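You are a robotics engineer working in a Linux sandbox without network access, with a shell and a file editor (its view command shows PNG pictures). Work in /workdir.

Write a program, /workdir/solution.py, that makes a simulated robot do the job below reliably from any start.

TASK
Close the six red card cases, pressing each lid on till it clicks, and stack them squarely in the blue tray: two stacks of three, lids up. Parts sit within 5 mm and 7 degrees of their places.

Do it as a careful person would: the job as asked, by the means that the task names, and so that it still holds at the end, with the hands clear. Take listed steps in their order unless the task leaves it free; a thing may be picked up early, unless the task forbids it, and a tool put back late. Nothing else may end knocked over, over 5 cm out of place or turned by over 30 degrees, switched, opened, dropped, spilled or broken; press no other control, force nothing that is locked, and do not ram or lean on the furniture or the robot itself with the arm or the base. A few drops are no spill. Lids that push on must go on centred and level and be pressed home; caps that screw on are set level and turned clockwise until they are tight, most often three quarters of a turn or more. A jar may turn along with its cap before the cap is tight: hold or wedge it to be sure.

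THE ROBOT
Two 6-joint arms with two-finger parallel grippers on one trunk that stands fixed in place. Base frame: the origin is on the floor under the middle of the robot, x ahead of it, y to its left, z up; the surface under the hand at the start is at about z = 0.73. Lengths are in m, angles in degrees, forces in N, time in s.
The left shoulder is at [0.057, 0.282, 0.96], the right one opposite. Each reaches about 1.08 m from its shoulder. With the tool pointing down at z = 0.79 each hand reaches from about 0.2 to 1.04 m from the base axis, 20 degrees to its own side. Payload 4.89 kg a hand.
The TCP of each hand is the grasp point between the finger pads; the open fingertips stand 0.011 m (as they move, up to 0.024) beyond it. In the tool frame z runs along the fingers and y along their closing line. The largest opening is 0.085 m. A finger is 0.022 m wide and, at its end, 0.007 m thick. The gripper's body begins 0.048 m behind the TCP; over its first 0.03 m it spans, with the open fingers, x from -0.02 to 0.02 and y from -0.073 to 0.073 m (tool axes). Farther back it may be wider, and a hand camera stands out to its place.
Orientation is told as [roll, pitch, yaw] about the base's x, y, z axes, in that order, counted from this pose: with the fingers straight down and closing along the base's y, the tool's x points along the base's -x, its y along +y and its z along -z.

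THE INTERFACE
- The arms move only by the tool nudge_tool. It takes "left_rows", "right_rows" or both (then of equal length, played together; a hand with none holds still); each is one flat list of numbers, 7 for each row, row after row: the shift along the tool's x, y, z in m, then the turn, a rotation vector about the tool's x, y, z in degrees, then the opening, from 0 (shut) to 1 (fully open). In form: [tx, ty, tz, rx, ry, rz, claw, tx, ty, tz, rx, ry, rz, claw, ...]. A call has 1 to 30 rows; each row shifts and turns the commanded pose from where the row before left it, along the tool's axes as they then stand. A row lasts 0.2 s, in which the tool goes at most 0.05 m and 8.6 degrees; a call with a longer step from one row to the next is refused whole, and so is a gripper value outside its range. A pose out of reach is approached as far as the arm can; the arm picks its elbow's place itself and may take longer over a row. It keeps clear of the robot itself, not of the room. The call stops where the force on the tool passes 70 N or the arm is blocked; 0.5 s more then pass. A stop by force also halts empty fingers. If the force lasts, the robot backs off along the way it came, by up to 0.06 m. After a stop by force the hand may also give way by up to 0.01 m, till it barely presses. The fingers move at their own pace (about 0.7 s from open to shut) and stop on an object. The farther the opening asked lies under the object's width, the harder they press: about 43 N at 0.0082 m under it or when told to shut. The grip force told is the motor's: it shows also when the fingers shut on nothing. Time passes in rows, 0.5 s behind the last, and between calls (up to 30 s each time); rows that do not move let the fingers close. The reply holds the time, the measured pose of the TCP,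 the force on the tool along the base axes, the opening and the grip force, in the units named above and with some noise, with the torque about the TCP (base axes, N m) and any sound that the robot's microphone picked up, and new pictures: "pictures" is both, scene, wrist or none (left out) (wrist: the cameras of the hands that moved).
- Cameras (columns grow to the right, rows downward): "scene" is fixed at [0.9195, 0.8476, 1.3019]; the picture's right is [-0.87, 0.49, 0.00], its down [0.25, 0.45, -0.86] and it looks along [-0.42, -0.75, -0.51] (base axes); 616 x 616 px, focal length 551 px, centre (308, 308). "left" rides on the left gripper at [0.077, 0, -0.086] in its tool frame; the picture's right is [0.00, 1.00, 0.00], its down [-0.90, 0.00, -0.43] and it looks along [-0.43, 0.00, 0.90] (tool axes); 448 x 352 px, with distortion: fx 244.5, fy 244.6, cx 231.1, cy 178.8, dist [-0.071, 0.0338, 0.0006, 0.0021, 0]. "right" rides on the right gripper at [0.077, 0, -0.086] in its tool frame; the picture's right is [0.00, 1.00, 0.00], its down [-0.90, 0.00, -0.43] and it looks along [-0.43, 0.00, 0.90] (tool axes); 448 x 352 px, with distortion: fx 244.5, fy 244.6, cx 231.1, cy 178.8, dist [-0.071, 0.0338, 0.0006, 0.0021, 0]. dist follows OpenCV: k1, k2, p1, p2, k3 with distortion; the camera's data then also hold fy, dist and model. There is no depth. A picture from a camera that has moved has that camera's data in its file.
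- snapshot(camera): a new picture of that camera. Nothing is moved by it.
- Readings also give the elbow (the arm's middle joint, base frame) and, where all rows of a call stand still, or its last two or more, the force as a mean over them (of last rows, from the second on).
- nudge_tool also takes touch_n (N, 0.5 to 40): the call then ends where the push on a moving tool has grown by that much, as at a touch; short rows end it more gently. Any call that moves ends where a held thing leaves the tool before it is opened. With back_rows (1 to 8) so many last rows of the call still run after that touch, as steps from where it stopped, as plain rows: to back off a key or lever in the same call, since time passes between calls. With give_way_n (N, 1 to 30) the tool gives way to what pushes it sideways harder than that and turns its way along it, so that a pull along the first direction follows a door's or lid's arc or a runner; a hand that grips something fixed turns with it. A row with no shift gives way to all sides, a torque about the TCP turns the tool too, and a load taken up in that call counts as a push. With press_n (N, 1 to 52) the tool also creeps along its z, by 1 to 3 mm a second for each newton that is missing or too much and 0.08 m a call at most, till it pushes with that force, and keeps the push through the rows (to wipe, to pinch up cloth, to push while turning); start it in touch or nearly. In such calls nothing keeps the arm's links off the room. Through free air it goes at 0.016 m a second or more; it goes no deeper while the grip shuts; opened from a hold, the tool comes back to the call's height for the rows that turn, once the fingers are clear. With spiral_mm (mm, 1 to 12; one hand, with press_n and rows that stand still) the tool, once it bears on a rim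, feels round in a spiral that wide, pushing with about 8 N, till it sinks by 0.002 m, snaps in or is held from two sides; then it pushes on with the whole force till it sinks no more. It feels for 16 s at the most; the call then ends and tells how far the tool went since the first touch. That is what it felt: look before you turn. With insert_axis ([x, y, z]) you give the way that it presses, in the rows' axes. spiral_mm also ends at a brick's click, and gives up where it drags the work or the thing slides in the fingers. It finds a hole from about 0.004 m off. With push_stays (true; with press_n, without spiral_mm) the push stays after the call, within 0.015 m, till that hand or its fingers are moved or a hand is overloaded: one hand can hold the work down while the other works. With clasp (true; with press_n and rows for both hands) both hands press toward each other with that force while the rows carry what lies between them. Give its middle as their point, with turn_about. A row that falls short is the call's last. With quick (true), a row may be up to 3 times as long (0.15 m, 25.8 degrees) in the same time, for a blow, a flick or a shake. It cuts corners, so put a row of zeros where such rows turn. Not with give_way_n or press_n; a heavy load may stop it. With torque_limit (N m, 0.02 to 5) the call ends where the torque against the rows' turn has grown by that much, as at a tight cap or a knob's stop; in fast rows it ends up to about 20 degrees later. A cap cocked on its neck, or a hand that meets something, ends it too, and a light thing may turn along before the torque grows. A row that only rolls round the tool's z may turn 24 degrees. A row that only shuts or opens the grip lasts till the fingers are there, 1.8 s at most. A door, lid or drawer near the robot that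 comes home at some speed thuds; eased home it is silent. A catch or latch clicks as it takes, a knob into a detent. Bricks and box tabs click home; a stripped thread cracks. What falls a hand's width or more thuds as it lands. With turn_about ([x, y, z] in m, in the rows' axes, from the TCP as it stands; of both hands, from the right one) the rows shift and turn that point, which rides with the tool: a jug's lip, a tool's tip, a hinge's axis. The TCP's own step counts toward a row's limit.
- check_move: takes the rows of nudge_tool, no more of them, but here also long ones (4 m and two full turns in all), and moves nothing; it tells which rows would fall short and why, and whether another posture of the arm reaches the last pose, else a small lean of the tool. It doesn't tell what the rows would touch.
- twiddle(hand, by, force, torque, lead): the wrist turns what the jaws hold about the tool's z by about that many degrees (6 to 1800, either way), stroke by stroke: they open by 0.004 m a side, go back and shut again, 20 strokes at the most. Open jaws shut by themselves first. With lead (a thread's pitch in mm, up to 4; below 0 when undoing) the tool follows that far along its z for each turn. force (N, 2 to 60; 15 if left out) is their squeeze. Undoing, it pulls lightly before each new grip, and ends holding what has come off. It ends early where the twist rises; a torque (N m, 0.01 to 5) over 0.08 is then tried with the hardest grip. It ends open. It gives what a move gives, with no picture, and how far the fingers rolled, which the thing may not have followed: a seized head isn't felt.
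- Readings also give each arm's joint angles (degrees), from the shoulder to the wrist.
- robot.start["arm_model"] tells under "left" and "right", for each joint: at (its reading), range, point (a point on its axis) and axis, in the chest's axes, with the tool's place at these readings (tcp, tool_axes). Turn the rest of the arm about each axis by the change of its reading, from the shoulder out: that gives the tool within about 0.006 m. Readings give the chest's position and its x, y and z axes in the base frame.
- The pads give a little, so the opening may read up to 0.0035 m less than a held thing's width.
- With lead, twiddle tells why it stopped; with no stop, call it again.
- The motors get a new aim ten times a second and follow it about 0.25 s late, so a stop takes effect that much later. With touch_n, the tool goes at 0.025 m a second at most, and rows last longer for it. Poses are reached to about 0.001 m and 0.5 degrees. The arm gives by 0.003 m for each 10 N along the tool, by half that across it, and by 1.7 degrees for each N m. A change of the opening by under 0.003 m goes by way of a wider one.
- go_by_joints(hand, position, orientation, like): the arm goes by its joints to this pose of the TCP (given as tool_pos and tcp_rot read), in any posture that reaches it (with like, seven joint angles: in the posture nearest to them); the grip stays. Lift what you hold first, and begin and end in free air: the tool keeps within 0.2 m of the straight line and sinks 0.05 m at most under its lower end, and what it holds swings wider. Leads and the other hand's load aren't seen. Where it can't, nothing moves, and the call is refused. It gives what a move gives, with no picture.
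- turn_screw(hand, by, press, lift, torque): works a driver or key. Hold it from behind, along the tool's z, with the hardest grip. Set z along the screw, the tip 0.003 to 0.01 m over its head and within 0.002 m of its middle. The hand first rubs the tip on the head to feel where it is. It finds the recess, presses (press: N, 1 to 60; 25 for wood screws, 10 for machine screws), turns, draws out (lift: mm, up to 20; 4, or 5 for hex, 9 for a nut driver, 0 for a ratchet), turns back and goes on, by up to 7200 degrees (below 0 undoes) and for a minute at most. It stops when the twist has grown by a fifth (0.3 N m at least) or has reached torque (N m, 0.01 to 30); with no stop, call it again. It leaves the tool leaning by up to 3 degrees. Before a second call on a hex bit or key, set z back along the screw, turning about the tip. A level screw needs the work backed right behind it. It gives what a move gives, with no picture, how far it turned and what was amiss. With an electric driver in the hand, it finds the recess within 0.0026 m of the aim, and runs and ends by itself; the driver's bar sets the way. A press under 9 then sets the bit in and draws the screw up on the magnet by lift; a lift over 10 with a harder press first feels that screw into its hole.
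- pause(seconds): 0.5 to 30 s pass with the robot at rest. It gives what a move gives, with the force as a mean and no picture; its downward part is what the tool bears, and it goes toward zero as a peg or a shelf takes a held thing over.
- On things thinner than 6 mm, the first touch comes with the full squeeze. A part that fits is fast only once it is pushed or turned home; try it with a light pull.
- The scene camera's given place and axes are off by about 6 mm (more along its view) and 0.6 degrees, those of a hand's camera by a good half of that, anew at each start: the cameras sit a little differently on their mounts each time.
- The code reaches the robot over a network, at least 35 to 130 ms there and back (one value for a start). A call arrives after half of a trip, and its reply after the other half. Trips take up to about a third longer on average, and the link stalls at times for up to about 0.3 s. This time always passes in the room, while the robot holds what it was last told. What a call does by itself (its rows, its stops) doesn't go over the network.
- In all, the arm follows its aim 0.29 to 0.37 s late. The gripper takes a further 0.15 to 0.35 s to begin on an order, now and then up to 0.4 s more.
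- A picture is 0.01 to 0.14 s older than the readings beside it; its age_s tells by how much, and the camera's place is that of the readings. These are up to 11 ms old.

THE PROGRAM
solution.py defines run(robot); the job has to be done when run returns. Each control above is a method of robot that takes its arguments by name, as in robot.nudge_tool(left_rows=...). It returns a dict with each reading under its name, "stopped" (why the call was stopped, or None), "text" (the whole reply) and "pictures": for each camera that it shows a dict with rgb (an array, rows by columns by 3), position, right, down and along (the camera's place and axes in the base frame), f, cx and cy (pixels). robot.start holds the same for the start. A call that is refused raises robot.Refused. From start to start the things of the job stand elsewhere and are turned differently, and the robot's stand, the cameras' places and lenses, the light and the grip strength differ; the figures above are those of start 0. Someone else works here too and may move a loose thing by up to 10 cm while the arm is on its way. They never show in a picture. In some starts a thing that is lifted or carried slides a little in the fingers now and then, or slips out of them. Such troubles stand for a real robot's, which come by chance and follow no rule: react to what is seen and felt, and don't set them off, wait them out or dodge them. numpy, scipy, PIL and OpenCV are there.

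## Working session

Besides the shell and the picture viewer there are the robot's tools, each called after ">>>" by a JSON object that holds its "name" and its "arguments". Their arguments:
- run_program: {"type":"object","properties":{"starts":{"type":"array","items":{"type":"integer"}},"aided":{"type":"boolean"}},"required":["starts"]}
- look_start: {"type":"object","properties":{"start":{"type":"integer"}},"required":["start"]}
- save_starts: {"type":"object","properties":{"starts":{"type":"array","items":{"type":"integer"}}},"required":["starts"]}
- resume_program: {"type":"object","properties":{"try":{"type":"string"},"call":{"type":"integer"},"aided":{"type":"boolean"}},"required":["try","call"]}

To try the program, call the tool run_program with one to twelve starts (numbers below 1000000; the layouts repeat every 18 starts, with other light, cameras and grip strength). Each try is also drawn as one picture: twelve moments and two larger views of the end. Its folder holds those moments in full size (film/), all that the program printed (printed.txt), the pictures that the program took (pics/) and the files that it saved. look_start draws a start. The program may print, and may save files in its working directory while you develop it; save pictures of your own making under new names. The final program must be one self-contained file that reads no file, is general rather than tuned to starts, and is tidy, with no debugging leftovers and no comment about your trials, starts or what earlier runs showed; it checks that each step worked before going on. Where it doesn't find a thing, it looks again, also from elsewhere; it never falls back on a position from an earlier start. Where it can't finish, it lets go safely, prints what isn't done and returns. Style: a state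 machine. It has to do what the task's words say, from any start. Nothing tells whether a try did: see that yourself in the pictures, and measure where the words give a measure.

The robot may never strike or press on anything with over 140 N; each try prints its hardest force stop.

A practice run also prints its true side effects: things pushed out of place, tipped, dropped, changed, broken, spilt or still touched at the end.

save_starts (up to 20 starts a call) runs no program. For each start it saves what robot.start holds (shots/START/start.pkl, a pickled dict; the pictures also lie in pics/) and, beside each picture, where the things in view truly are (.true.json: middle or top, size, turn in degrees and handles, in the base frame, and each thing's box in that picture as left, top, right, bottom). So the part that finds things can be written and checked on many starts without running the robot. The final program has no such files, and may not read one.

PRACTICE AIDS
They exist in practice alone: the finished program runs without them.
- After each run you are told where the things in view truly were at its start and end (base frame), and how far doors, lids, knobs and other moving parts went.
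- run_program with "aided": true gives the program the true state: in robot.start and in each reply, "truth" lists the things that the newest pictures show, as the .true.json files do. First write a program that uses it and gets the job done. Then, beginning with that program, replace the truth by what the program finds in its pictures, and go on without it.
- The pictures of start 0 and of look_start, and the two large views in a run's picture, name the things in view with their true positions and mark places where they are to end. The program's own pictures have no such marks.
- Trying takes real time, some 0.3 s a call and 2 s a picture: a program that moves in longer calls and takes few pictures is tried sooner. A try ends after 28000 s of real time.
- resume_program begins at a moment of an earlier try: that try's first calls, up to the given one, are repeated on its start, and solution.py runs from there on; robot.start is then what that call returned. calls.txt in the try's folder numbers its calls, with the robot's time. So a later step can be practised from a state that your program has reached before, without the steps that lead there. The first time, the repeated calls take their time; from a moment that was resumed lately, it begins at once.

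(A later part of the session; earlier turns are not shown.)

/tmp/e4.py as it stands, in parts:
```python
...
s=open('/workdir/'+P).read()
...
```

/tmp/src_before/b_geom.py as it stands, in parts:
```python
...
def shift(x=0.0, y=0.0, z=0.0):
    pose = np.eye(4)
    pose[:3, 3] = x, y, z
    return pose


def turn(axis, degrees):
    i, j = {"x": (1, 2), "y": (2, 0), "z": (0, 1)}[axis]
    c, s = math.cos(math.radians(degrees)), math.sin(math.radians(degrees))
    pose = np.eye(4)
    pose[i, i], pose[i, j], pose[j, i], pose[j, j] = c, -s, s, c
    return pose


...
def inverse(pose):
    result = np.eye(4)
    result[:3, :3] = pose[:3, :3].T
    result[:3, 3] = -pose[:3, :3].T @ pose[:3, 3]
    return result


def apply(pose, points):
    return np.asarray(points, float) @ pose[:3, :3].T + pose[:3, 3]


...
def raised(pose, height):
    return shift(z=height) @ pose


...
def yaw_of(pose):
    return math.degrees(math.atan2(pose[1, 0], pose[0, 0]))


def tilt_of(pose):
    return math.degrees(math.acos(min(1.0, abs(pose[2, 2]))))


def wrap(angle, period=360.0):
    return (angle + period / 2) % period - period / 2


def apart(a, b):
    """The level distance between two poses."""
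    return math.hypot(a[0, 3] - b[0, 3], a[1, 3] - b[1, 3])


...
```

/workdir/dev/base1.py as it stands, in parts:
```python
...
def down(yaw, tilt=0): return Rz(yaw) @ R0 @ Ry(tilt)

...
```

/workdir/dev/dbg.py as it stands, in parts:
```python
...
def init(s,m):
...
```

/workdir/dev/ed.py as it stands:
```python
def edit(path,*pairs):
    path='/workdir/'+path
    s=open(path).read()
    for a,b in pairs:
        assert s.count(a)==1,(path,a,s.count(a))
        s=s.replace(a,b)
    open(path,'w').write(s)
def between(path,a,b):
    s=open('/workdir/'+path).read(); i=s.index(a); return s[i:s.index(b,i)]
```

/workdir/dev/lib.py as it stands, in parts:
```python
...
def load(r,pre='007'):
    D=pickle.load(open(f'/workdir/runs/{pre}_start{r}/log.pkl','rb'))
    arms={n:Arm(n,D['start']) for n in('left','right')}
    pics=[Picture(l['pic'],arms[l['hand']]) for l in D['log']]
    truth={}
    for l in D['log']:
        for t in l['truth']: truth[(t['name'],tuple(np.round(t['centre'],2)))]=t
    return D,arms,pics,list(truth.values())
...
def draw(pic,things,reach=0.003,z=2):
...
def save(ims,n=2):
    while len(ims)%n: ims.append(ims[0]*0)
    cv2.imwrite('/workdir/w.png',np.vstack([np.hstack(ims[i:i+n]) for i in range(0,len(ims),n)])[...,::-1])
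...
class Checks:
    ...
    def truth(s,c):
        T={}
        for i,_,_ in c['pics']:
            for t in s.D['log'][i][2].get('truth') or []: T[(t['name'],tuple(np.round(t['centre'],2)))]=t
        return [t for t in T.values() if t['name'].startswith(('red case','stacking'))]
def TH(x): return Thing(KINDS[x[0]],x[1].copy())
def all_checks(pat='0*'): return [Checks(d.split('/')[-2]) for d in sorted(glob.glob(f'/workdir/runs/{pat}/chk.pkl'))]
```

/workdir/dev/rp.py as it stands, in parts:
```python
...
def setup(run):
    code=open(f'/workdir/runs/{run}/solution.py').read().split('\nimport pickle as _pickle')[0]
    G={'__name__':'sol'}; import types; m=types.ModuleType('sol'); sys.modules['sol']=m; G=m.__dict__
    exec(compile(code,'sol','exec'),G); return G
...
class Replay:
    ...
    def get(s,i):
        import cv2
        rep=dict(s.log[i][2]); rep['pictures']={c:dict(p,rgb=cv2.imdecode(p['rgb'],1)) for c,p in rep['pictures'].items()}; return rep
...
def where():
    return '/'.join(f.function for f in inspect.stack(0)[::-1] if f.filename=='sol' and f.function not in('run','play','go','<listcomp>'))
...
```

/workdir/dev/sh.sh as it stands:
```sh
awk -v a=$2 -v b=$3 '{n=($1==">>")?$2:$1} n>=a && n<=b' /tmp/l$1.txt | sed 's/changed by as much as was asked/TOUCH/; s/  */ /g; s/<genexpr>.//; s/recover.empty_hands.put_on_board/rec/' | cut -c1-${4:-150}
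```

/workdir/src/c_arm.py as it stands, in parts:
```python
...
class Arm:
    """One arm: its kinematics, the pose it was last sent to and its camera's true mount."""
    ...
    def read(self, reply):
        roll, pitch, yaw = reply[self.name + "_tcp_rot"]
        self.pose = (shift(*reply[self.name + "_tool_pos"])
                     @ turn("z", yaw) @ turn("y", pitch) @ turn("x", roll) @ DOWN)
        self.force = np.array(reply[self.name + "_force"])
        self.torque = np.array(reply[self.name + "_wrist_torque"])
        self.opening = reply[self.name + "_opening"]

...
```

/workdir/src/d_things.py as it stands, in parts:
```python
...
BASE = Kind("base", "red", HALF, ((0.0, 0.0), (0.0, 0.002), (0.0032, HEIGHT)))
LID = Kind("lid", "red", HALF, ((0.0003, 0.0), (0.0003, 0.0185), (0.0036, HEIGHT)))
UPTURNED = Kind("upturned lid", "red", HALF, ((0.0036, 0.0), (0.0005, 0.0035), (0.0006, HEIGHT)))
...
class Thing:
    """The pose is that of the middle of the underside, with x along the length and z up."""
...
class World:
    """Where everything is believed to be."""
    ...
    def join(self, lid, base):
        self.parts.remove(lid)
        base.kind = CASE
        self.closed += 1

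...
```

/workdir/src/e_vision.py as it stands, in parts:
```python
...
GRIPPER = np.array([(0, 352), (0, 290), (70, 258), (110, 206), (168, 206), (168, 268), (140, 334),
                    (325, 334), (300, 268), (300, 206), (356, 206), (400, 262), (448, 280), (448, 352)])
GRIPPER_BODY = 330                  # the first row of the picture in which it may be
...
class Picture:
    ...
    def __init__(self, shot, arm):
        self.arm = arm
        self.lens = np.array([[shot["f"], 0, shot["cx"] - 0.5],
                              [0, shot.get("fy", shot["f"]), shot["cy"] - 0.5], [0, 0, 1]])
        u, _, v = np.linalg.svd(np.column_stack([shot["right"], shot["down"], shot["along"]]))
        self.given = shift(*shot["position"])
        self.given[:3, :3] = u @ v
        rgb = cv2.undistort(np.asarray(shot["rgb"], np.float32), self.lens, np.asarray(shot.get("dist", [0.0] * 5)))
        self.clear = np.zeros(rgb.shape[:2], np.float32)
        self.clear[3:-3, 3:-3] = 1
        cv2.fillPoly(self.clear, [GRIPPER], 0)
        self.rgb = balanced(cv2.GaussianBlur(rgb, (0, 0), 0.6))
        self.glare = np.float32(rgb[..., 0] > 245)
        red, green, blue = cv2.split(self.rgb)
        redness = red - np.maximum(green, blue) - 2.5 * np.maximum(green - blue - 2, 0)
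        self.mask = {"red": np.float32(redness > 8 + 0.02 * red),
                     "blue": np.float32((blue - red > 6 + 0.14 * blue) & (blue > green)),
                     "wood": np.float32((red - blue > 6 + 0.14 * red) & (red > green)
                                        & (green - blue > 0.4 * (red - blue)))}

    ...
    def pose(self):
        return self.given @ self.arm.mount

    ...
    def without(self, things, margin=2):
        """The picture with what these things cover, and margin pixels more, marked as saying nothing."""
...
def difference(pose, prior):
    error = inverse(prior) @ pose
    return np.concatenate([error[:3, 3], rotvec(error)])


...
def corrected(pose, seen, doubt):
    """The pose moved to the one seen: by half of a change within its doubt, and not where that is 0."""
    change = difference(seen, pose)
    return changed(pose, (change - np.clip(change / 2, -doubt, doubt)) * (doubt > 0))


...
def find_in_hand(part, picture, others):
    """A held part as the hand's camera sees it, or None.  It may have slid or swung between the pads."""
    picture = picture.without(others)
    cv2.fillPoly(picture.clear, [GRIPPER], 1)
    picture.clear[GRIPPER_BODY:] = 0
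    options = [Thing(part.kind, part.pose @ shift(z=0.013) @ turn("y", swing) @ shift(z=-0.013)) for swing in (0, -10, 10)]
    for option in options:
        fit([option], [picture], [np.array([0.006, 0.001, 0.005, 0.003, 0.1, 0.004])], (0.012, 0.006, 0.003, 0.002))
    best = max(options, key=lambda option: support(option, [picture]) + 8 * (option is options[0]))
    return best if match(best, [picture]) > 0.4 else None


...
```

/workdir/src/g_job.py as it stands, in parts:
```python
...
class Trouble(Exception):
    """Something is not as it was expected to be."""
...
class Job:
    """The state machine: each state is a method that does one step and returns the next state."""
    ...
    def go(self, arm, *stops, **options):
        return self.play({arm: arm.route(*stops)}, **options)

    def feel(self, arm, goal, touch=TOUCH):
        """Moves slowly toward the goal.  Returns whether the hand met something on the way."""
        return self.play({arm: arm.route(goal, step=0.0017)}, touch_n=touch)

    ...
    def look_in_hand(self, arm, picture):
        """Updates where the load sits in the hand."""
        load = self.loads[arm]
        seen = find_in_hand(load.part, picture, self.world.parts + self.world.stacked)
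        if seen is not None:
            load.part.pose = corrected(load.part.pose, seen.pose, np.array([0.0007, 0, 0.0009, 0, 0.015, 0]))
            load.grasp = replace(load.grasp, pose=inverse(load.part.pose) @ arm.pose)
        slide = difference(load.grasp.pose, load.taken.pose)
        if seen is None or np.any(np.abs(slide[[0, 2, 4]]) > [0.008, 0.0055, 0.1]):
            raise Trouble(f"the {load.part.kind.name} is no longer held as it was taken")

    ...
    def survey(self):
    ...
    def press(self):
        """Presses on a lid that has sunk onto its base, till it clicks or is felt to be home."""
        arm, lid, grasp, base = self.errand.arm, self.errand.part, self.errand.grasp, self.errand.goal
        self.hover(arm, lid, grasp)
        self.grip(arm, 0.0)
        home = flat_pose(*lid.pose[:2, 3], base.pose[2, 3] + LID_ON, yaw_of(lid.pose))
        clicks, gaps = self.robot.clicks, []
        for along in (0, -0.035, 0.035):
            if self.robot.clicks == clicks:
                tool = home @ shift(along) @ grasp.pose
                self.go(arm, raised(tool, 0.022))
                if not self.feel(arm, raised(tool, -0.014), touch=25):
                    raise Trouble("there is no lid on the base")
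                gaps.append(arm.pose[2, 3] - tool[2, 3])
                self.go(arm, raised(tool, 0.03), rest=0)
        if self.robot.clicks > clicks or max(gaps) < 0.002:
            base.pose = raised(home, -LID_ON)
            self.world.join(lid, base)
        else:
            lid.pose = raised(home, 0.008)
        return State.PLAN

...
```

```bash
cd /workdir; sh dev/sh.sh 77 236 268 165; echo; sh dev/sh.sh 87 62 86 165 | grep -v ' pic '
```

```text
236 pick/straddle/feel r 18 t 435.2 [ 688.4 -138.2 767.6] err [ 1.1 -0.7 0.7] F [-0.7 0.4 -0.2] T [-0.01, 0.01, 0.0] 0.0851 
237 pick/take/grip r 1 t 437.2 [ 688.4 -138.1 767.8] err [ 0.3 -0.1 0.4] F [ 0.7 -0.7 0.1] T [0.02, 0.01, 0.01] 0.0803 
238 pick r 2 t 438.3 [ 687.0 -137.4 814.0] err [-1.3 0.7 -0.7] F [ 0.4 -0.5 -0.6] T [0.03, 0.0, -0.01] 0.0803 
239 stack/sight r 13 t 441.6 [706.6 -53.7 821.2] err [-0.2 -0.1 0.7] F [ 0.0 0.4 -0.3] T [0.03, -0.01, 0.02] 0.0803 
240 stack/sight/look pic right
241 stack/sight r 5 t 443.4 [833.4 -55.3 821.6] err [ 0.4 -1.5 0.9] F [-0.5 0.0 -0.4] T [0.03, 0.01, -0.01] 0.0803 
242 stack/sight/look pic right
243 stack/lower r 2 t 444.7 [853.6 -53.5 814.0] err [-0.7 0.5 0.2] F [ 0.3 0.5 -0.8] T [0.0, -0.04, 0.0] 0.0803 
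244 stack/lower/settle r 2 t 445.8 [854.6 -54.6 788.0] err [ 0.3 -0.6 0.2] F [-0.1 0.4 -0.1] T [-0.01, 0.0, 0.04] 0.0803 
245 stack/lower/feel r 14 t 447.6 [854.7 -52.9 781.5] err [ 0.4 1.1 14.7] F [-0.6 0.4 0.9] T [-0.04, -0.08, -0.02] 0.0803 6 (right): TOUCH; 
246 stack/lower r 1 t 448.5 [854.4 -55.3 812.5] err [ 0.1 -1.3 -1.3] F [-1.3 0.2 -0.5] T [-0.02, -0.01, 0.0] 0.0803 
247 stack/sight r 6 t 450.4 [712.4 -52.4 820.9] err [-0.4 1.6 0.1] F [ 0.1 -0.1 0.5] T [-0.01, 0.02, 0.02] 0.0803 
248 stack/sight/look pic right
249 stack/sight r 5 t 452.3 [834.8 -56.5 821.6] err [ 0.6 -2.5 0.7] F [ 0.5 0.4 -0.5] T [-0.01, 0.02, 0.0] 0.0803 
250 stack/sight/look pic right
251 stack/lower r 2 t 453.6 [854.0 -54.3 812.9] err [-0.4 -0.1 -1.2] F [-0.2 0.0 0.2] T [0.01, 0.02, -0.01] 0.0803 
252 stack/lower/settle r 2 t 454.7 [855.1 -55.2 788.2] err [ 0.7 -1.0 0.1] F [ 0.9 -0.4 -0.9] T [-0.02, -0.04, 0.02] 0.0803 
253 stack/lower/settle r 2 t 455.8 [855.2 -53.4 788.4] err [0.8 0.8 0.3] F [ 0.1 -0.5 -1.4] T [0.02, 0.0, 0.0] 0.0803 
254 stack/lower/settle r 2 t 456.9 [854.1 -53.4 788.2] err [-0.3 0.8 0.1] F [ 0.4 0.5 -0.4] T [-0.01, 0.0, -0.02] 0.0803 
255 stack/lower/feel r 14 t 459.0 [853.7 -52.7 781.6] err [-0.7 1.5 14.5] F [-0.4 0.2 2.1] T [0.01, -0.1, 0.0] 0.0803 8 (right): TOUCH; 
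256 stack/lower r 1 t 460.1 [854.0 -55.1 813.7] err [-0.4 -0.9 -0.4] F [ 0.3 -0.2 -0.4] T [0.02, 0.0, 0.0] 0.0803 
257 stack/sight r 6 t 461.9 [714.7 -54.1 821.7] err [1.8 0.0 0.6] F [-0.2 0.8 -0.4] T [-0.01, 0.02, 0.01] 0.0803 
258 stack/sight/look pic right
259 stack/sight r 5 t 463.8 [832.2 -54.2 821.7] err [-1.8 -0.0 0.7] F [ 0.0 0.0 -1.0] T [0.04, -0.05, 0.03] 0.0803 
260 stack/sight/look pic right
261 stack/lower r 2 t 466.0 [853.9 -53.7 813.7] err [-0.2 0.5 -0.3] F [-0.6 -0.6 -1.3] T [0.02, 0.02, 0.01] 0.0803 
262 stack/lower/settle r 2 t 467.1 [855.2 -55.6 788.0] err [ 1.1 -1.4 -0.0] F [ 0.3 -0.2 0.8] T [-0.01, 0.01, -0.06] 0.0803 
263 stack/lower/settle r 2 t 468.2 [853.1 -53.7 787.3] err [-1.0 0.5 -0.7] F [ 0.7 0.5 -0.7] T [0.01, 0.01, 0.02] 0.0803 
264 stack/lower/settle r 2 t 469.3 [853.2 -53.8 787.4] err [-0.9 0.4 -0.6] F [ 0.2 -0.5 -0.2] T [0.0, 0.05, 0.01] 0.0803 
265 stack/lower/feel r 14 t 471.3 [853.9 -54.0 781.3] err [-0.2 0.2 14.3] F [-0.5 -0.3 0.0] T [-0.02, -0.03, -0.02] 0.0803 7 (right): TOUCH; 
266 stack/lower r 1 t 472.3 [854.1 -53.6 814.3] err [0.0 0.6 0.3] F [-0.1 0.0 -1.2] T [0.01, 0.01, 0.01] 0.0803 
 >> 266 STACK: the case does not come to rest at its place
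267 rec/lower r 12 t 475.6 [710.7 -58.6 820.1] err [ 0.2 -1.9 0.3] F [ 0.0 0.9 -0.6] T [0.01, 0.0, -0.01] 0.0803 
268 rec/lower/settle r 2 t 476.7 [710.6 -56.4 794.3] err [0.1 0.3 0.5] F [-0.3 1.1 -1.6] T [-0.02, 0.0, 0.01] 0.0803 

62 pick l 2 t 134.6 [659.1 567.3 804.0] err [ 0.2 1.4 -0.7] F [ 0.5 -0.2 -0.7] T [-0.01, -0.03, 0.01] 0.0809 
63 close/sight l 13 t 138.0 [902.3 170.6 807.5] err [-0.4 -0.3 -0.0] F [-0.4 0.4 -0.6] T [0.01, 0.02, 0.04] 0.0809 
65 close/sight l 5 t 140.1 [907.4 277.6 808.7] err [ 0.9 -0.7 0.1] F [0.1 0.4 0.0] T [-0.02, 0.04, -0.02] 0.0809 
67 close l 3 t 141.7 [901.2 312.9 811.6] err [0.6 0.4 0.9] F [ 0.1 -0.7 -0.3] T [0.02, -0.01, -0.02] 0.0809 
68 close/settle l 2 t 142.9 [900.5 312.7 800.8] err [-0.1 0.2 0.1] F [-0.5 0.1 -0.6] T [0.0, 0.02, 0.03] 0.0809 
69 close/feel l 10 t 145.7 [900.1 311.8 787.4] err [-0.5 -0.7 0.7] F [ 0.0 0.4 -0.1] T [-0.02, -0.03, -0.01] 0.0809 
70 close/feel l 7 t 147.9 [906.9 305.3 786.4] err [-0.0 -0.5 -0.3] F [-0.6 0.9 -0.6] T [0.02, 0.01, 0.03] 0.0809 
71 close/feel l 8 t 150.2 [910.7 301.9 777.0] err [-0.6 -0.0 -0.3] F [ 0.0 0.0 -0.1] T [0.0, 0.01, 0.03] 0.0809 
72 close/feel l 5 t 152.0 [906.7 306.9 777.0] err [ 0.2 -0.1 0.7] F [-0.3 0.4 -0.4] T [0.0, 0.03, 0.0] 0.0809 
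73 close/feel l 10 t 154.2 [906.8 306.9 769.9] err [-0.6 0.9 7.6] F [0.4 0.5 0.8] T [-0.08, 0.05, 0.02] 0.0809 7 (left): TOUCH; 
74 close/push_home l 7 t 156.3 [907.0 307.1 767.0] err [0.2 0.2 2.6] F [-1.1 1.2 5.3] T [-0.27, 0.26, -0.04] 0.0805 
75 close/push_home l 5 t 158.1 [907.3 306.6 766.8] err [ 0.5 -0.3 4.4] F [-1.5 0.9 8.4] T [-0.16, 0.35, -0.11] 0.0805 
76 close/push_home l 1 t 159.1 [907.6 305.8 767.6] err [ 0.3 -0.8 0.8] F [ 0.1 -0.5 1.9] T [0.0, 0.11, -0.01] 0.0805 
77 close/push_home/let_go/release/grip l 1 t 160.5 [907.6 305.8 767.1] err [ 0.1 -0.2 -0.3] F [-0.7 0.3 -0.3] T [-0.02, 0.0, 0.02] 0.0853 
78 close/push_home/let_go l 2 t 161.6 [908.4 306.0 814.0] err [ 0.8 0.2 -0.2] F [-0.1 -0.2 0.0] T [0.02, 0.06, -0.02] 0.0853 
79 press/hover/travel l 3 t 164.7 [907.8 303.5 839.6] err [ 0.4 -0.7 0.1] F [0.3 1.2 0.0] T [0.03, 0.01, -0.01] 0.0853 
81 press/hover/grip l 1 t 166.8 [907.8 303.6 839.6] err [ 0.1 -0.1 0.0] F [-0.6 -0.2 -0.7] T [-0.02, 0.04, 0.01] 0.0161 
82 press/grip l 1 t 168.2 [907.8 303.6 839.6] err [ 0.0 -0.0 0.0] F [ 0.3 0.5 -0.4] T [0.02, 0.01, -0.04] 0.0 
83 press l 2 t 169.4 [906.1 305.0 812.7] err [-1.3 0.8 0.2] F [0.4 0.0 0.5] T [0.02, -0.01, 0.01] 0.0 
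84 press/feel l 23 t 174.8 [907.4 304.9 790.3] err [ 0.0 0.7 13.8] F [-4.6 0.9 25.2] T [-0.01, 0.12, -0.01] 0.0 heard: snap
 >> 84 PRESS: there is no lid on the base
85 recover/empty_hands/grip l 1 t 177.1 [908.3 304.9 791.0] err [ 0.9 0.7 14.5] F [-0.7 0.0 0.6] T [-0.03, -0.03, 0.0] 0.0162 
86 recover/empty_hands l 2 t 178.3 [906.9 305.4 826.9] err [ -1.0 0.8 -14.1] F [-1.0 -0.2 0.0] T [-0.01, -0.03, -0.02] 0.0162 
```

```bash
cd /workdir && export OMP_NUM_THREADS=1 && cat > dev/c1.py <<'E'
# replay runs with their own code; keep every close check and every survey with its pictures and the truth.  RUN[:last call]
import sys; sys.path.insert(0,'/workdir/dev')
from rp import *
import numpy as np, pickle
for spec in sys.argv[1:]:
    run,_,stop=spec.partition(':')
    G=setup(run); out=[]; last={}; truth={}
    def hook(i,name,kw,rep):
        if name=='snapshot': last['i']=i
        if stop and i>int(stop): raise End
    P=G['Picture']; init=P.__init__
    def pinit(s,shot,arm): init(s,shot,arm); s.i=last['i']
    P.__init__=pinit
    J=G['Job']
    def things(L): return [(t.kind.name,t.pose.copy()) for t in L]
    def state(s): return dict(mounts={x.name:x.mount.copy() for x in s.robot.arms},parts=things(s.world.parts),stacked=things(s.world.stacked),stacks=[things(k) for k in s.world.stacks],
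        fallen=things(getattr(s.world,'fallen',[])),closed=getattr(s.world,'closed',0),fixtures=things([s.world.tray,s.world.rail]),loads=things([l.part for l in s.loads.values()]))
    def wrapm(name,desc):
        f=getattr(J,name)
        def g(s,*a):
            rec=dict(what=name,where=where(),ok=False,**state(s),**desc(s,*a)); out.append(rec)
            try: r=f(s,*a); rec['ok']=True
            finally: rec['after']={k:v for k,v in desc(s,*a).items() if k!='pics'}
            return r
        setattr(J,name,g)
    pics=lambda L:[(p.i,p.arm.name,np.packbits(p.clear>0)) for p in L]
    wrapm('confirm',lambda s,t,L,*a:dict(thing=things([t])[0],pics=pics(L)))
    wrapm('look_in_hand',lambda s,arm,p:dict(thing=things([s.loads[arm].part])[0],pics=pics([p] if not isinstance(p,list) else p)))
    wrapm('find_fixtures',lambda s,L:dict(pics=pics(L),calibrated=s.calibrated))
    link=Replay(run,hook); job=J(link); G['print']=lambda *a:None
    try: job.run()
    except End: pass
    pickle.dump(out,open(f'/workdir/runs/{run}/chk.pkl','wb'))
E
cat > dev/c9.py <<'E'
# in-hand benchmark with the present code; PAT [calls to draw]
exec(open('/workdir/dev/lib.py').read())
np.set_printoptions(precision=1,suppress=True,linewidth=200,floatmode='fixed',sign=' ')
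want=[int(a) for a in sys.argv[2:]]; R=[]; ims=[]
for C in all_checks(sys.argv[1]):
    for c in C.all:
        if c['what']!='look_in_hand' or want and c['pics'][0][0] not in want: continue
        p,=C.pics(c); th=TH(c['thing']); oth=[TH(x) for x in c['parts']+c['stacked']]
        seen=find_in_hand(th,p,oth)
        if seen is None: print('none',C.run,p.i); seen=th
        T=[t for t in C.D['log'][p.i][2].get('truth') or [] if 'red case lid' in t['name']]
        cc=apply(seen.pose,[0,0,.011 if th.kind is LID else .014]); t=min(T,key=lambda t:np.linalg.norm(cc-t['centre'])); e=(cc-t['centre'])*1000
        R.append((C.run+p.arm.name,e,seen.pose[:3,:3]*[np.sign(apply(inverse(seen.pose),p.pose[:3,3])[0]),1,1],tilt_of(seen.pose)-t['tilt'],p.i,th.kind.name,t['tilt'],difference(seen.pose,th.pose)[[0,2,4]]*[1e3,1e3,57]))
        if want:
            q=p.without(oth); cv2.fillPoly(q.clear,[GRIPPER],1); q.clear[GRIPPER_BODY:]=0; q.rgb=q.rgb*(.6+.4*q.clear[...,None]); ims.append(draw(q,[seen])); print(R[-1][4:],e)
if want: save(ims,2); sys.exit()
off={g:np.median([x[1] for x in R if x[0]==g],axis=0)*[1,1,0] for g in {x[0] for x in R}}
E=np.array([[*(x[1]-off[x[0]])@x[2],x[3]] for x in R]); print(len(E),'mean',E.mean(0),'sd',E.std(0),'over 2.5:',(np.abs(E)>2.5).sum(0))
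for e,x in list((e,x) for e,x in zip(E,R) if np.abs(e).max()>2.5)[:14]: print('  ',x[0],x[4:7],e,x[7])
E
(echo 015_start77:430 015_start87:200 015_start88:345 015_start80:340 015_start78 015_start83 | xargs -n1 -P2 python3 dev/c1.py); python3 dev/c9.py 015_start77 240 242 248 250
```

```text
(240, 'case', 0, array([ 5.0, -0.5, -0.1])) [-4.0 -1.4 -0.1]
(242, 'case', 0, array([ 2.5, -0.0, -0.4])) [-6.0 -1.7 -0.5]
(248, 'case', 0, array([-1.3, -0.3,  0.1])) [-4.0 -1.9 -0.5]
(250, 'case', 0, array([ 1.5, -0.3, -0.2])) [-5.7 -0.9  0.1]
```

View /workdir/w.png

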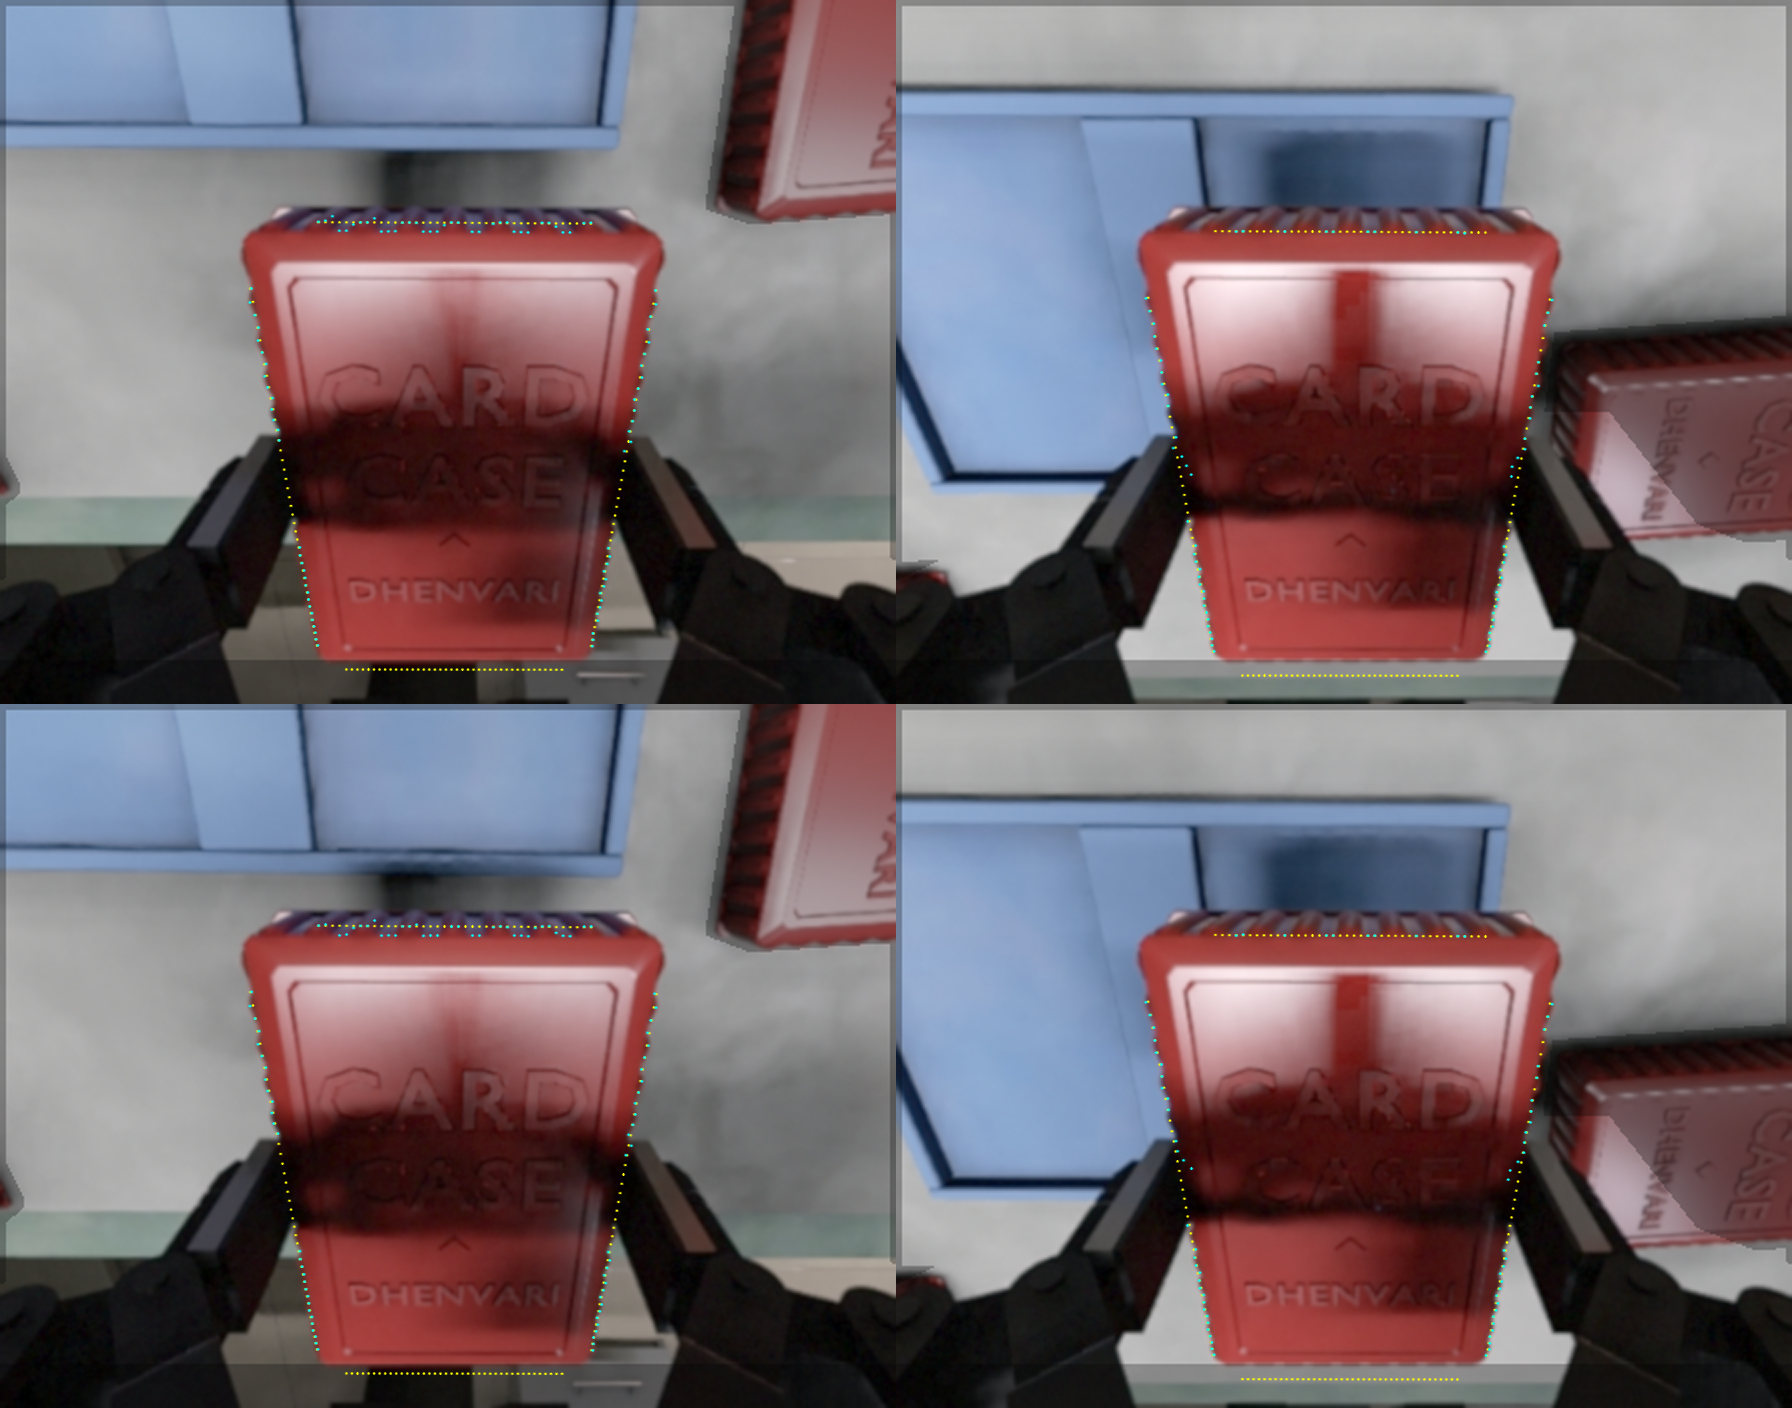

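```bash
cd /workdir && export OMP_NUM_THREADS=1 && cat > /tmp/t.py <<'E'
exec(open('/workdir/dev/lib.py').read())
np.set_printoptions(precision=1,suppress=True,linewidth=200,floatmode='fixed',sign=' ')
# true motion of the held part relative to the hand since the fingers shut
out=[]
for d in sorted(glob.glob('/workdir/runs/01[025]*/rec.pkl')):
    D=pickle.load(open(d,'rb')); arms={n:Arm(n,D['start']) for n in('left','right')}; prev={}
    for i,(name,kw,rep) in enumerate(D['log'][:900]):
        if isinstance(rep,str): continue
        if name=='nudge_tool':
            for a in arms.values():
                a.read(rep)
                if not .07<a.opening<.0825: prev.pop(a.name,None)
            continue
        a=arms[kw['camera']]
        if not .07<a.opening<.0825: continue
        T=[t for t in rep['truth'] if 'red case lid' in t['name']]
        if not T: continue
        t=min(T,key=lambda t:np.linalg.norm(a.pose[:3,3]-t['centre'])); loc=apply(inverse(a.pose),t['centre'])*1000
        if np.linalg.norm(loc)>50: continue
        if a.name in prev: out.append((d[-19:-8],i,loc-prev[a.name][0],t['tilt']-prev[a.name][1]))
        prev[a.name]=loc,t['tilt']
X=np.array([o[2] for o in out]); print(len(X),np.percentile(abs(X),[50,90,97,100],axis=0))
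for o in out:
    if abs(o[2]).max()>2.6: print(o)
E
python3 /tmp/t.py; python3 dev/c9.py '015*'
```

```text
274 [[ 0.3  0.3  0.3]
 [ 0.8  0.7  0.9]
 [ 1.0  1.0  1.4]
 [ 1.2  1.1  5.4]]
('010_start55', 133, array([ 0.6,  0.1,  2.6]), -1)
('010_start67', 166, array([-0.6,  0.6,  3.9]), 0)
('012_start72', 220, array([-0.3,  0.1,  5.1]), 1)
('012_start73', 300, array([-1.2, -0.1,  5.4]), 2)
('012_start73', 311, array([ 1.1, -0.4,  5.1]), 0)
('012_start74', 224, array([-1.1, -0.3,  3.0]), -1)
none 015_start77 365
132 mean [-0.5 -0.3 -0.6 -0.0] sd [ 1.0  1.0  0.5  1.1] over 2.5: [ 9  8  0  4]
   015_start77left (60, 'lid', 0) [-0.5 -5.0 -0.2  0.3] [-0.1 -0.5  0.2]
   015_start77left (62, 'lid', 0) [ 0.4 -4.5 -0.9  0.0] [ 0.0 -0.4 -0.1]
   015_start77right (90, 'lid', 1) [-1.4 -3.3 -0.6 -0.7] [-1.5 -2.1  0.1]
   015_start77right (92, 'lid', 1) [-0.6 -4.1 -1.2 -0.8] [ 0.0 -1.2 -0.0]
   015_start77left (121, 'lid', 1) [ 2.9  0.6 -0.0 -0.0] [-1.8  0.6 -1.1]
   015_start77left (123, 'lid', 1) [ 4.0  1.4 -0.2 -0.4] [-0.0 -0.1 -0.5]
   015_start77right (145, 'lid', 0) [-0.4 -3.7 -0.6  0.8] [ 0.5 -0.6 -0.6]
   015_start77right (147, 'lid', 0) [-0.3 -3.2 -0.5  0.3] [-0.0 -0.3  0.2]
   015_start77right (181, 'lid', 0) [-4.2 -0.1 -1.1  0.1] [-0.5 -0.6 -0.3]
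   015_start77right (183, 'lid', 0) [-3.3 -0.0 -0.2  0.5] [ 0.0  0.1  0.2]
   015_start77right (218, 'lid', 0) [-0.2 -3.4 -0.3  0.2] [-0.8 -0.2 -0.1]
   015_start77right (220, 'lid', 0) [-0.9 -4.2 -0.7  0.2] [ 0.0 -0.1 -0.1]
   015_start77right (401, 'case', 0) [ 3.1  0.4 -0.1  0.3] [ 2.3 -0.5 -0.4]
   015_start77right (412, 'case', 0) [-2.6  0.3 -0.8  0.7] [ 2.1 -0.7  0.7]
```

```bash
cd /workdir && export OMP_NUM_THREADS=1 && cat > /tmp/t.py <<'E'
exec(open('/workdir/dev/lib.py').read())
C,=all_checks('015_start77')
for c in C.all:
    if c['what']=='look_in_hand' and c['pics'][0][0] in(240,242):
        p,=C.pics(c)
        for x in (213,219): print(' '.join('%d,%d,%d'%tuple(v) for v in p.rgb[100:121:2,x]))
        print(' '.join('%d,%d,%d'%tuple(v) for v in p.rgb[110,200:232:2]))
E
python3 /tmp/t.py
```

```text
21,23,22 22,21,23 16,11,20 23,17,32 31,26,46 38,34,57 42,36,59 53,27,44 93,23,29 124,29,27 131,33,30
25,26,25 26,25,27 12,9,16 17,13,27 38,33,54 45,38,59 49,33,52 61,26,36 92,22,24 122,29,27 129,33,31
43,19,31 50,16,26 54,23,34 47,18,29 43,13,23 32,12,24 31,23,42 43,39,65 41,38,64 43,39,63 43,30,47 39,12,22 48,15,24 57,25,37 51,21,33 40,12,22
16,27,44 21,26,38 24,15,21 41,24,30 50,33,41 55,39,49 55,38,49 61,29,38 96,25,26 123,29,26 127,29,26
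16,28,46 20,26,42 15,9,17 30,17,22 56,40,47 63,45,52 61,40,44 67,30,31 94,25,22 121,29,26 126,29,27
48,21,21 55,20,19 63,30,29 55,23,23 48,16,16 43,16,18 48,30,37 58,43,56 56,42,55 61,45,55 58,37,41 46,16,17 55,19,21 67,32,34 58,26,28 47,17,19
```

```bash
cd /workdir && export OMP_NUM_THREADS=1 && cat > /tmp/e4.py <<'E'
exec(open('/workdir/dev/ed.py').read())
edit('src/e_vision.py',('redness = red - np.maximum(green, blue) - 2.5','redness = red - green - 2.5'))
edit('src/g_job.py',
('''            load.part.pose = corrected(load.part.pose, seen.pose, np.array([0.0007, 0, 0.0009, 0, 0.015, 0]))
''','''            # A part that was taken from the board is where it should be lengthwise, and only slides down.
            lengthwise = 0 if Thing(seen.kind, load.origin).lies_flat else 0.0007
            doubt = np.array([lengthwise, 0, 0.0009, 0, 0.015, 0])
            load.part.pose = corrected(load.part.pose @ PADS, seen.pose @ PADS, doubt) @ inverse(PADS)
'''),
('''                if not self.feel(arm, raised(tool, -0.014), touch=25):
                    raise Trouble("there is no lid on the base")
                gaps.append(arm.pose[2, 3] - tool[2, 3])
                self.go(arm, raised(tool, 0.03), rest=0)
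''','''                self.feel(arm, raised(tool, -0.014), touch=22)
                gaps.append(arm.pose[2, 3] - tool[2, 3])
                self.go(arm, raised(tool, 0.03), rest=0)
        if min(gaps) < -0.008:
            raise Trouble("there is no lid on the base")
'''))
edit('src/e_vision.py',('part.pose @ shift(z=0.013) @ turn("y", swing) @ shift(z=-0.013))','part.pose @ PADS @ turn("y", swing) @ inverse(PADS))'),
('''DARK = ''','''PADS = shift(z=0.014)               # the point of a held part about which it swings
DARK = '''))
E
python3 /tmp/e4.py; cat > dev/s3.py <<'E'
# survey benchmark with the present code on recorded surveys (state as the run had it); PAT [first call of the survey, to draw: picture indices]
exec(open('/workdir/dev/lib.py').read())
import time
np.set_printoptions(precision=1,suppress=True,linewidth=200,floatmode='fixed',sign=' ')
def job_at(C,c):
    job=Job.__new__(Job); job.robot=type('R',(),dict(arms=list(C.arms.values())))
    w=job.world=World(*[TH(x) for x in c['fixtures']]); w.parts=[TH(x) for x in c['parts']]; w.fallen=[TH(x) for x in c.get('fallen',[])]
    w.stacks=tuple([TH(x) for x in k] for k in c.get('stacks',([],[]))); w.closed=c.get('closed',0); job.calibrated=c['calibrated']; job.misses=job.troubles=job.idle=0
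    pics=C.pics(c); job.look_around=lambda:pics
    return job,pics
def judge(C,c,job):
    T=[t for t in C.truth(c) if t['name'].startswith('red')]; out=[]; used=set()
    for p in job.world.parts+job.world.stacked:
        name='base' if p.kind is BASE else 'lid'; cc=apply(p.pose,[0,0,.011 if p.kind in(BASE,LID,UPTURNED) else .014])
        t=min([t for t in T if name in t['name']],key=lambda t:np.linalg.norm(cc-t['centre'])); e=(cc-t['centre'])*1000
        tilt=abs(wrap(t['tilt'],180)); flip=(t['tilt']>90)!=(p.kind is UPTURNED)
        if np.abs(e).max()>4.5 or flip or abs(tilt_of(p.pose)-tilt)>3.5 or abs(wrap(yaw_of(p.pose)-t['yaw'],180))>3:
            out.append(f"\n     {p.kind.name} at {cc*1000} e {e} yaw {wrap(yaw_of(p.pose)-t['yaw'],180):.0f} tilt {tilt_of(p.pose):.0f}/{t['tilt']}")
    odd=[(t['name'][9:],[int(v*1000) for v in t['centre']],t['tilt']) for t in T if 9<t['tilt']<171 or t['centre'][2]>.7575 and apart(shift(*t['centre']),job.world.tray.pose)>.07]
    return ''.join(out),odd
if __name__=='__main__':
    for C in all_checks(sys.argv[1]):
        for c in C.all:
            if c['what']!='find_fixtures' or len(sys.argv)>2 and c['pics'][0][0]!=int(sys.argv[2]): continue
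            job,pics=job_at(C,c); t0=time.time(); seen=[]; mc=job.mark_cases
            job.mark_cases=lambda parts:(seen.extend(parts),mc(parts))
            try: job.survey(); r='ok'
            except Trouble: r='MISS'; job.world.parts=seen
            bad,odd=judge(C,c,job)
            print(C.run,c['pics'][0][0],r,''.join(sorted(p.kind.name[0] for p in job.world.parts)),[len(s) for s in job.world.stacks],f'{time.time()-t0:.0f}s',odd or '',bad,flush=True)
            if len(sys.argv)>3: save([draw(pics[int(k)],job.world.parts) for k in sys.argv[3:]],2)
E
(python3 dev/s3.py '015_start[78][78]' > /tmp/f1.txt 2>&1 & python3 dev/s3.py '015_start8[03]' > /tmp/f2.txt 2>&1;  python3 dev/c9.py '01[25]*' | head -1; wait); cat /tmp/f1.txt /tmp/f2.txt
```

```text
229 mean [-0.5 -0.0 -0.6 -0.1] sd [ 0.9  0.5  0.6  1.1] over 2.5: [ 9  0  1  8]
015_start77 4 ok bbbbbblllluu [0, 0] 17s  
015_start77 273 ok cccccc [0, 0] 6s  
015_start77 334 ok cccccc [0, 0] 6s  
015_start77 373 ok cccccc [0, 0] 5s  
015_start78 4 ok bbbbbblllluu [0, 0] 18s  
015_start78 423 ok  [3, 3] 2s  
015_start87 4 ok bbbbbblllluu [0, 0] 12s  
015_start87 88 ok bbbbbblllluu [0, 0] 16s  
     base at [ 907.4  304.2  753.0] e [ 7.4 -0.8  0.0] yaw 0 tilt 0/0
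015_start88 4 ok bbbbbblllluu [0, 0] 18s  
015_start88 180 ok bbbccclll [0, 0] 7s  
015_start80 4 ok bbbbbblllluu [0, 0] 10s  
     lid at [ 951.1  431.3  753.0] e [ 0.1  0.3  3.0] yaw -1 tilt 0/9
015_start80 104 ok bbbbbcllllu [0, 0] 10s  
     lid at [ 951.1  431.0  753.0] e [ 0.1 -0.0  3.0] yaw 0 tilt 0/9
015_start80 152 ok bbbbbcllllu [0, 0] 9s  
     lid at [ 950.8  430.8  753.0] e [-0.2 -0.2  3.0] yaw 1 tilt 0/9
015_start80 193 ok bbbbbcllllu [0, 0] 9s  
     lid at [ 951.4  431.4  753.0] e [ 0.4  0.4  3.0] yaw 0 tilt 0/9
015_start83 4 ok bbbbbblllluu [0, 0] 11s  
     lid at [ 949.1  357.8  753.0] e [ 1.1  1.8  1.0] yaw 2 tilt 0/9
015_start83 365 ok  [3, 3] 2s  
```

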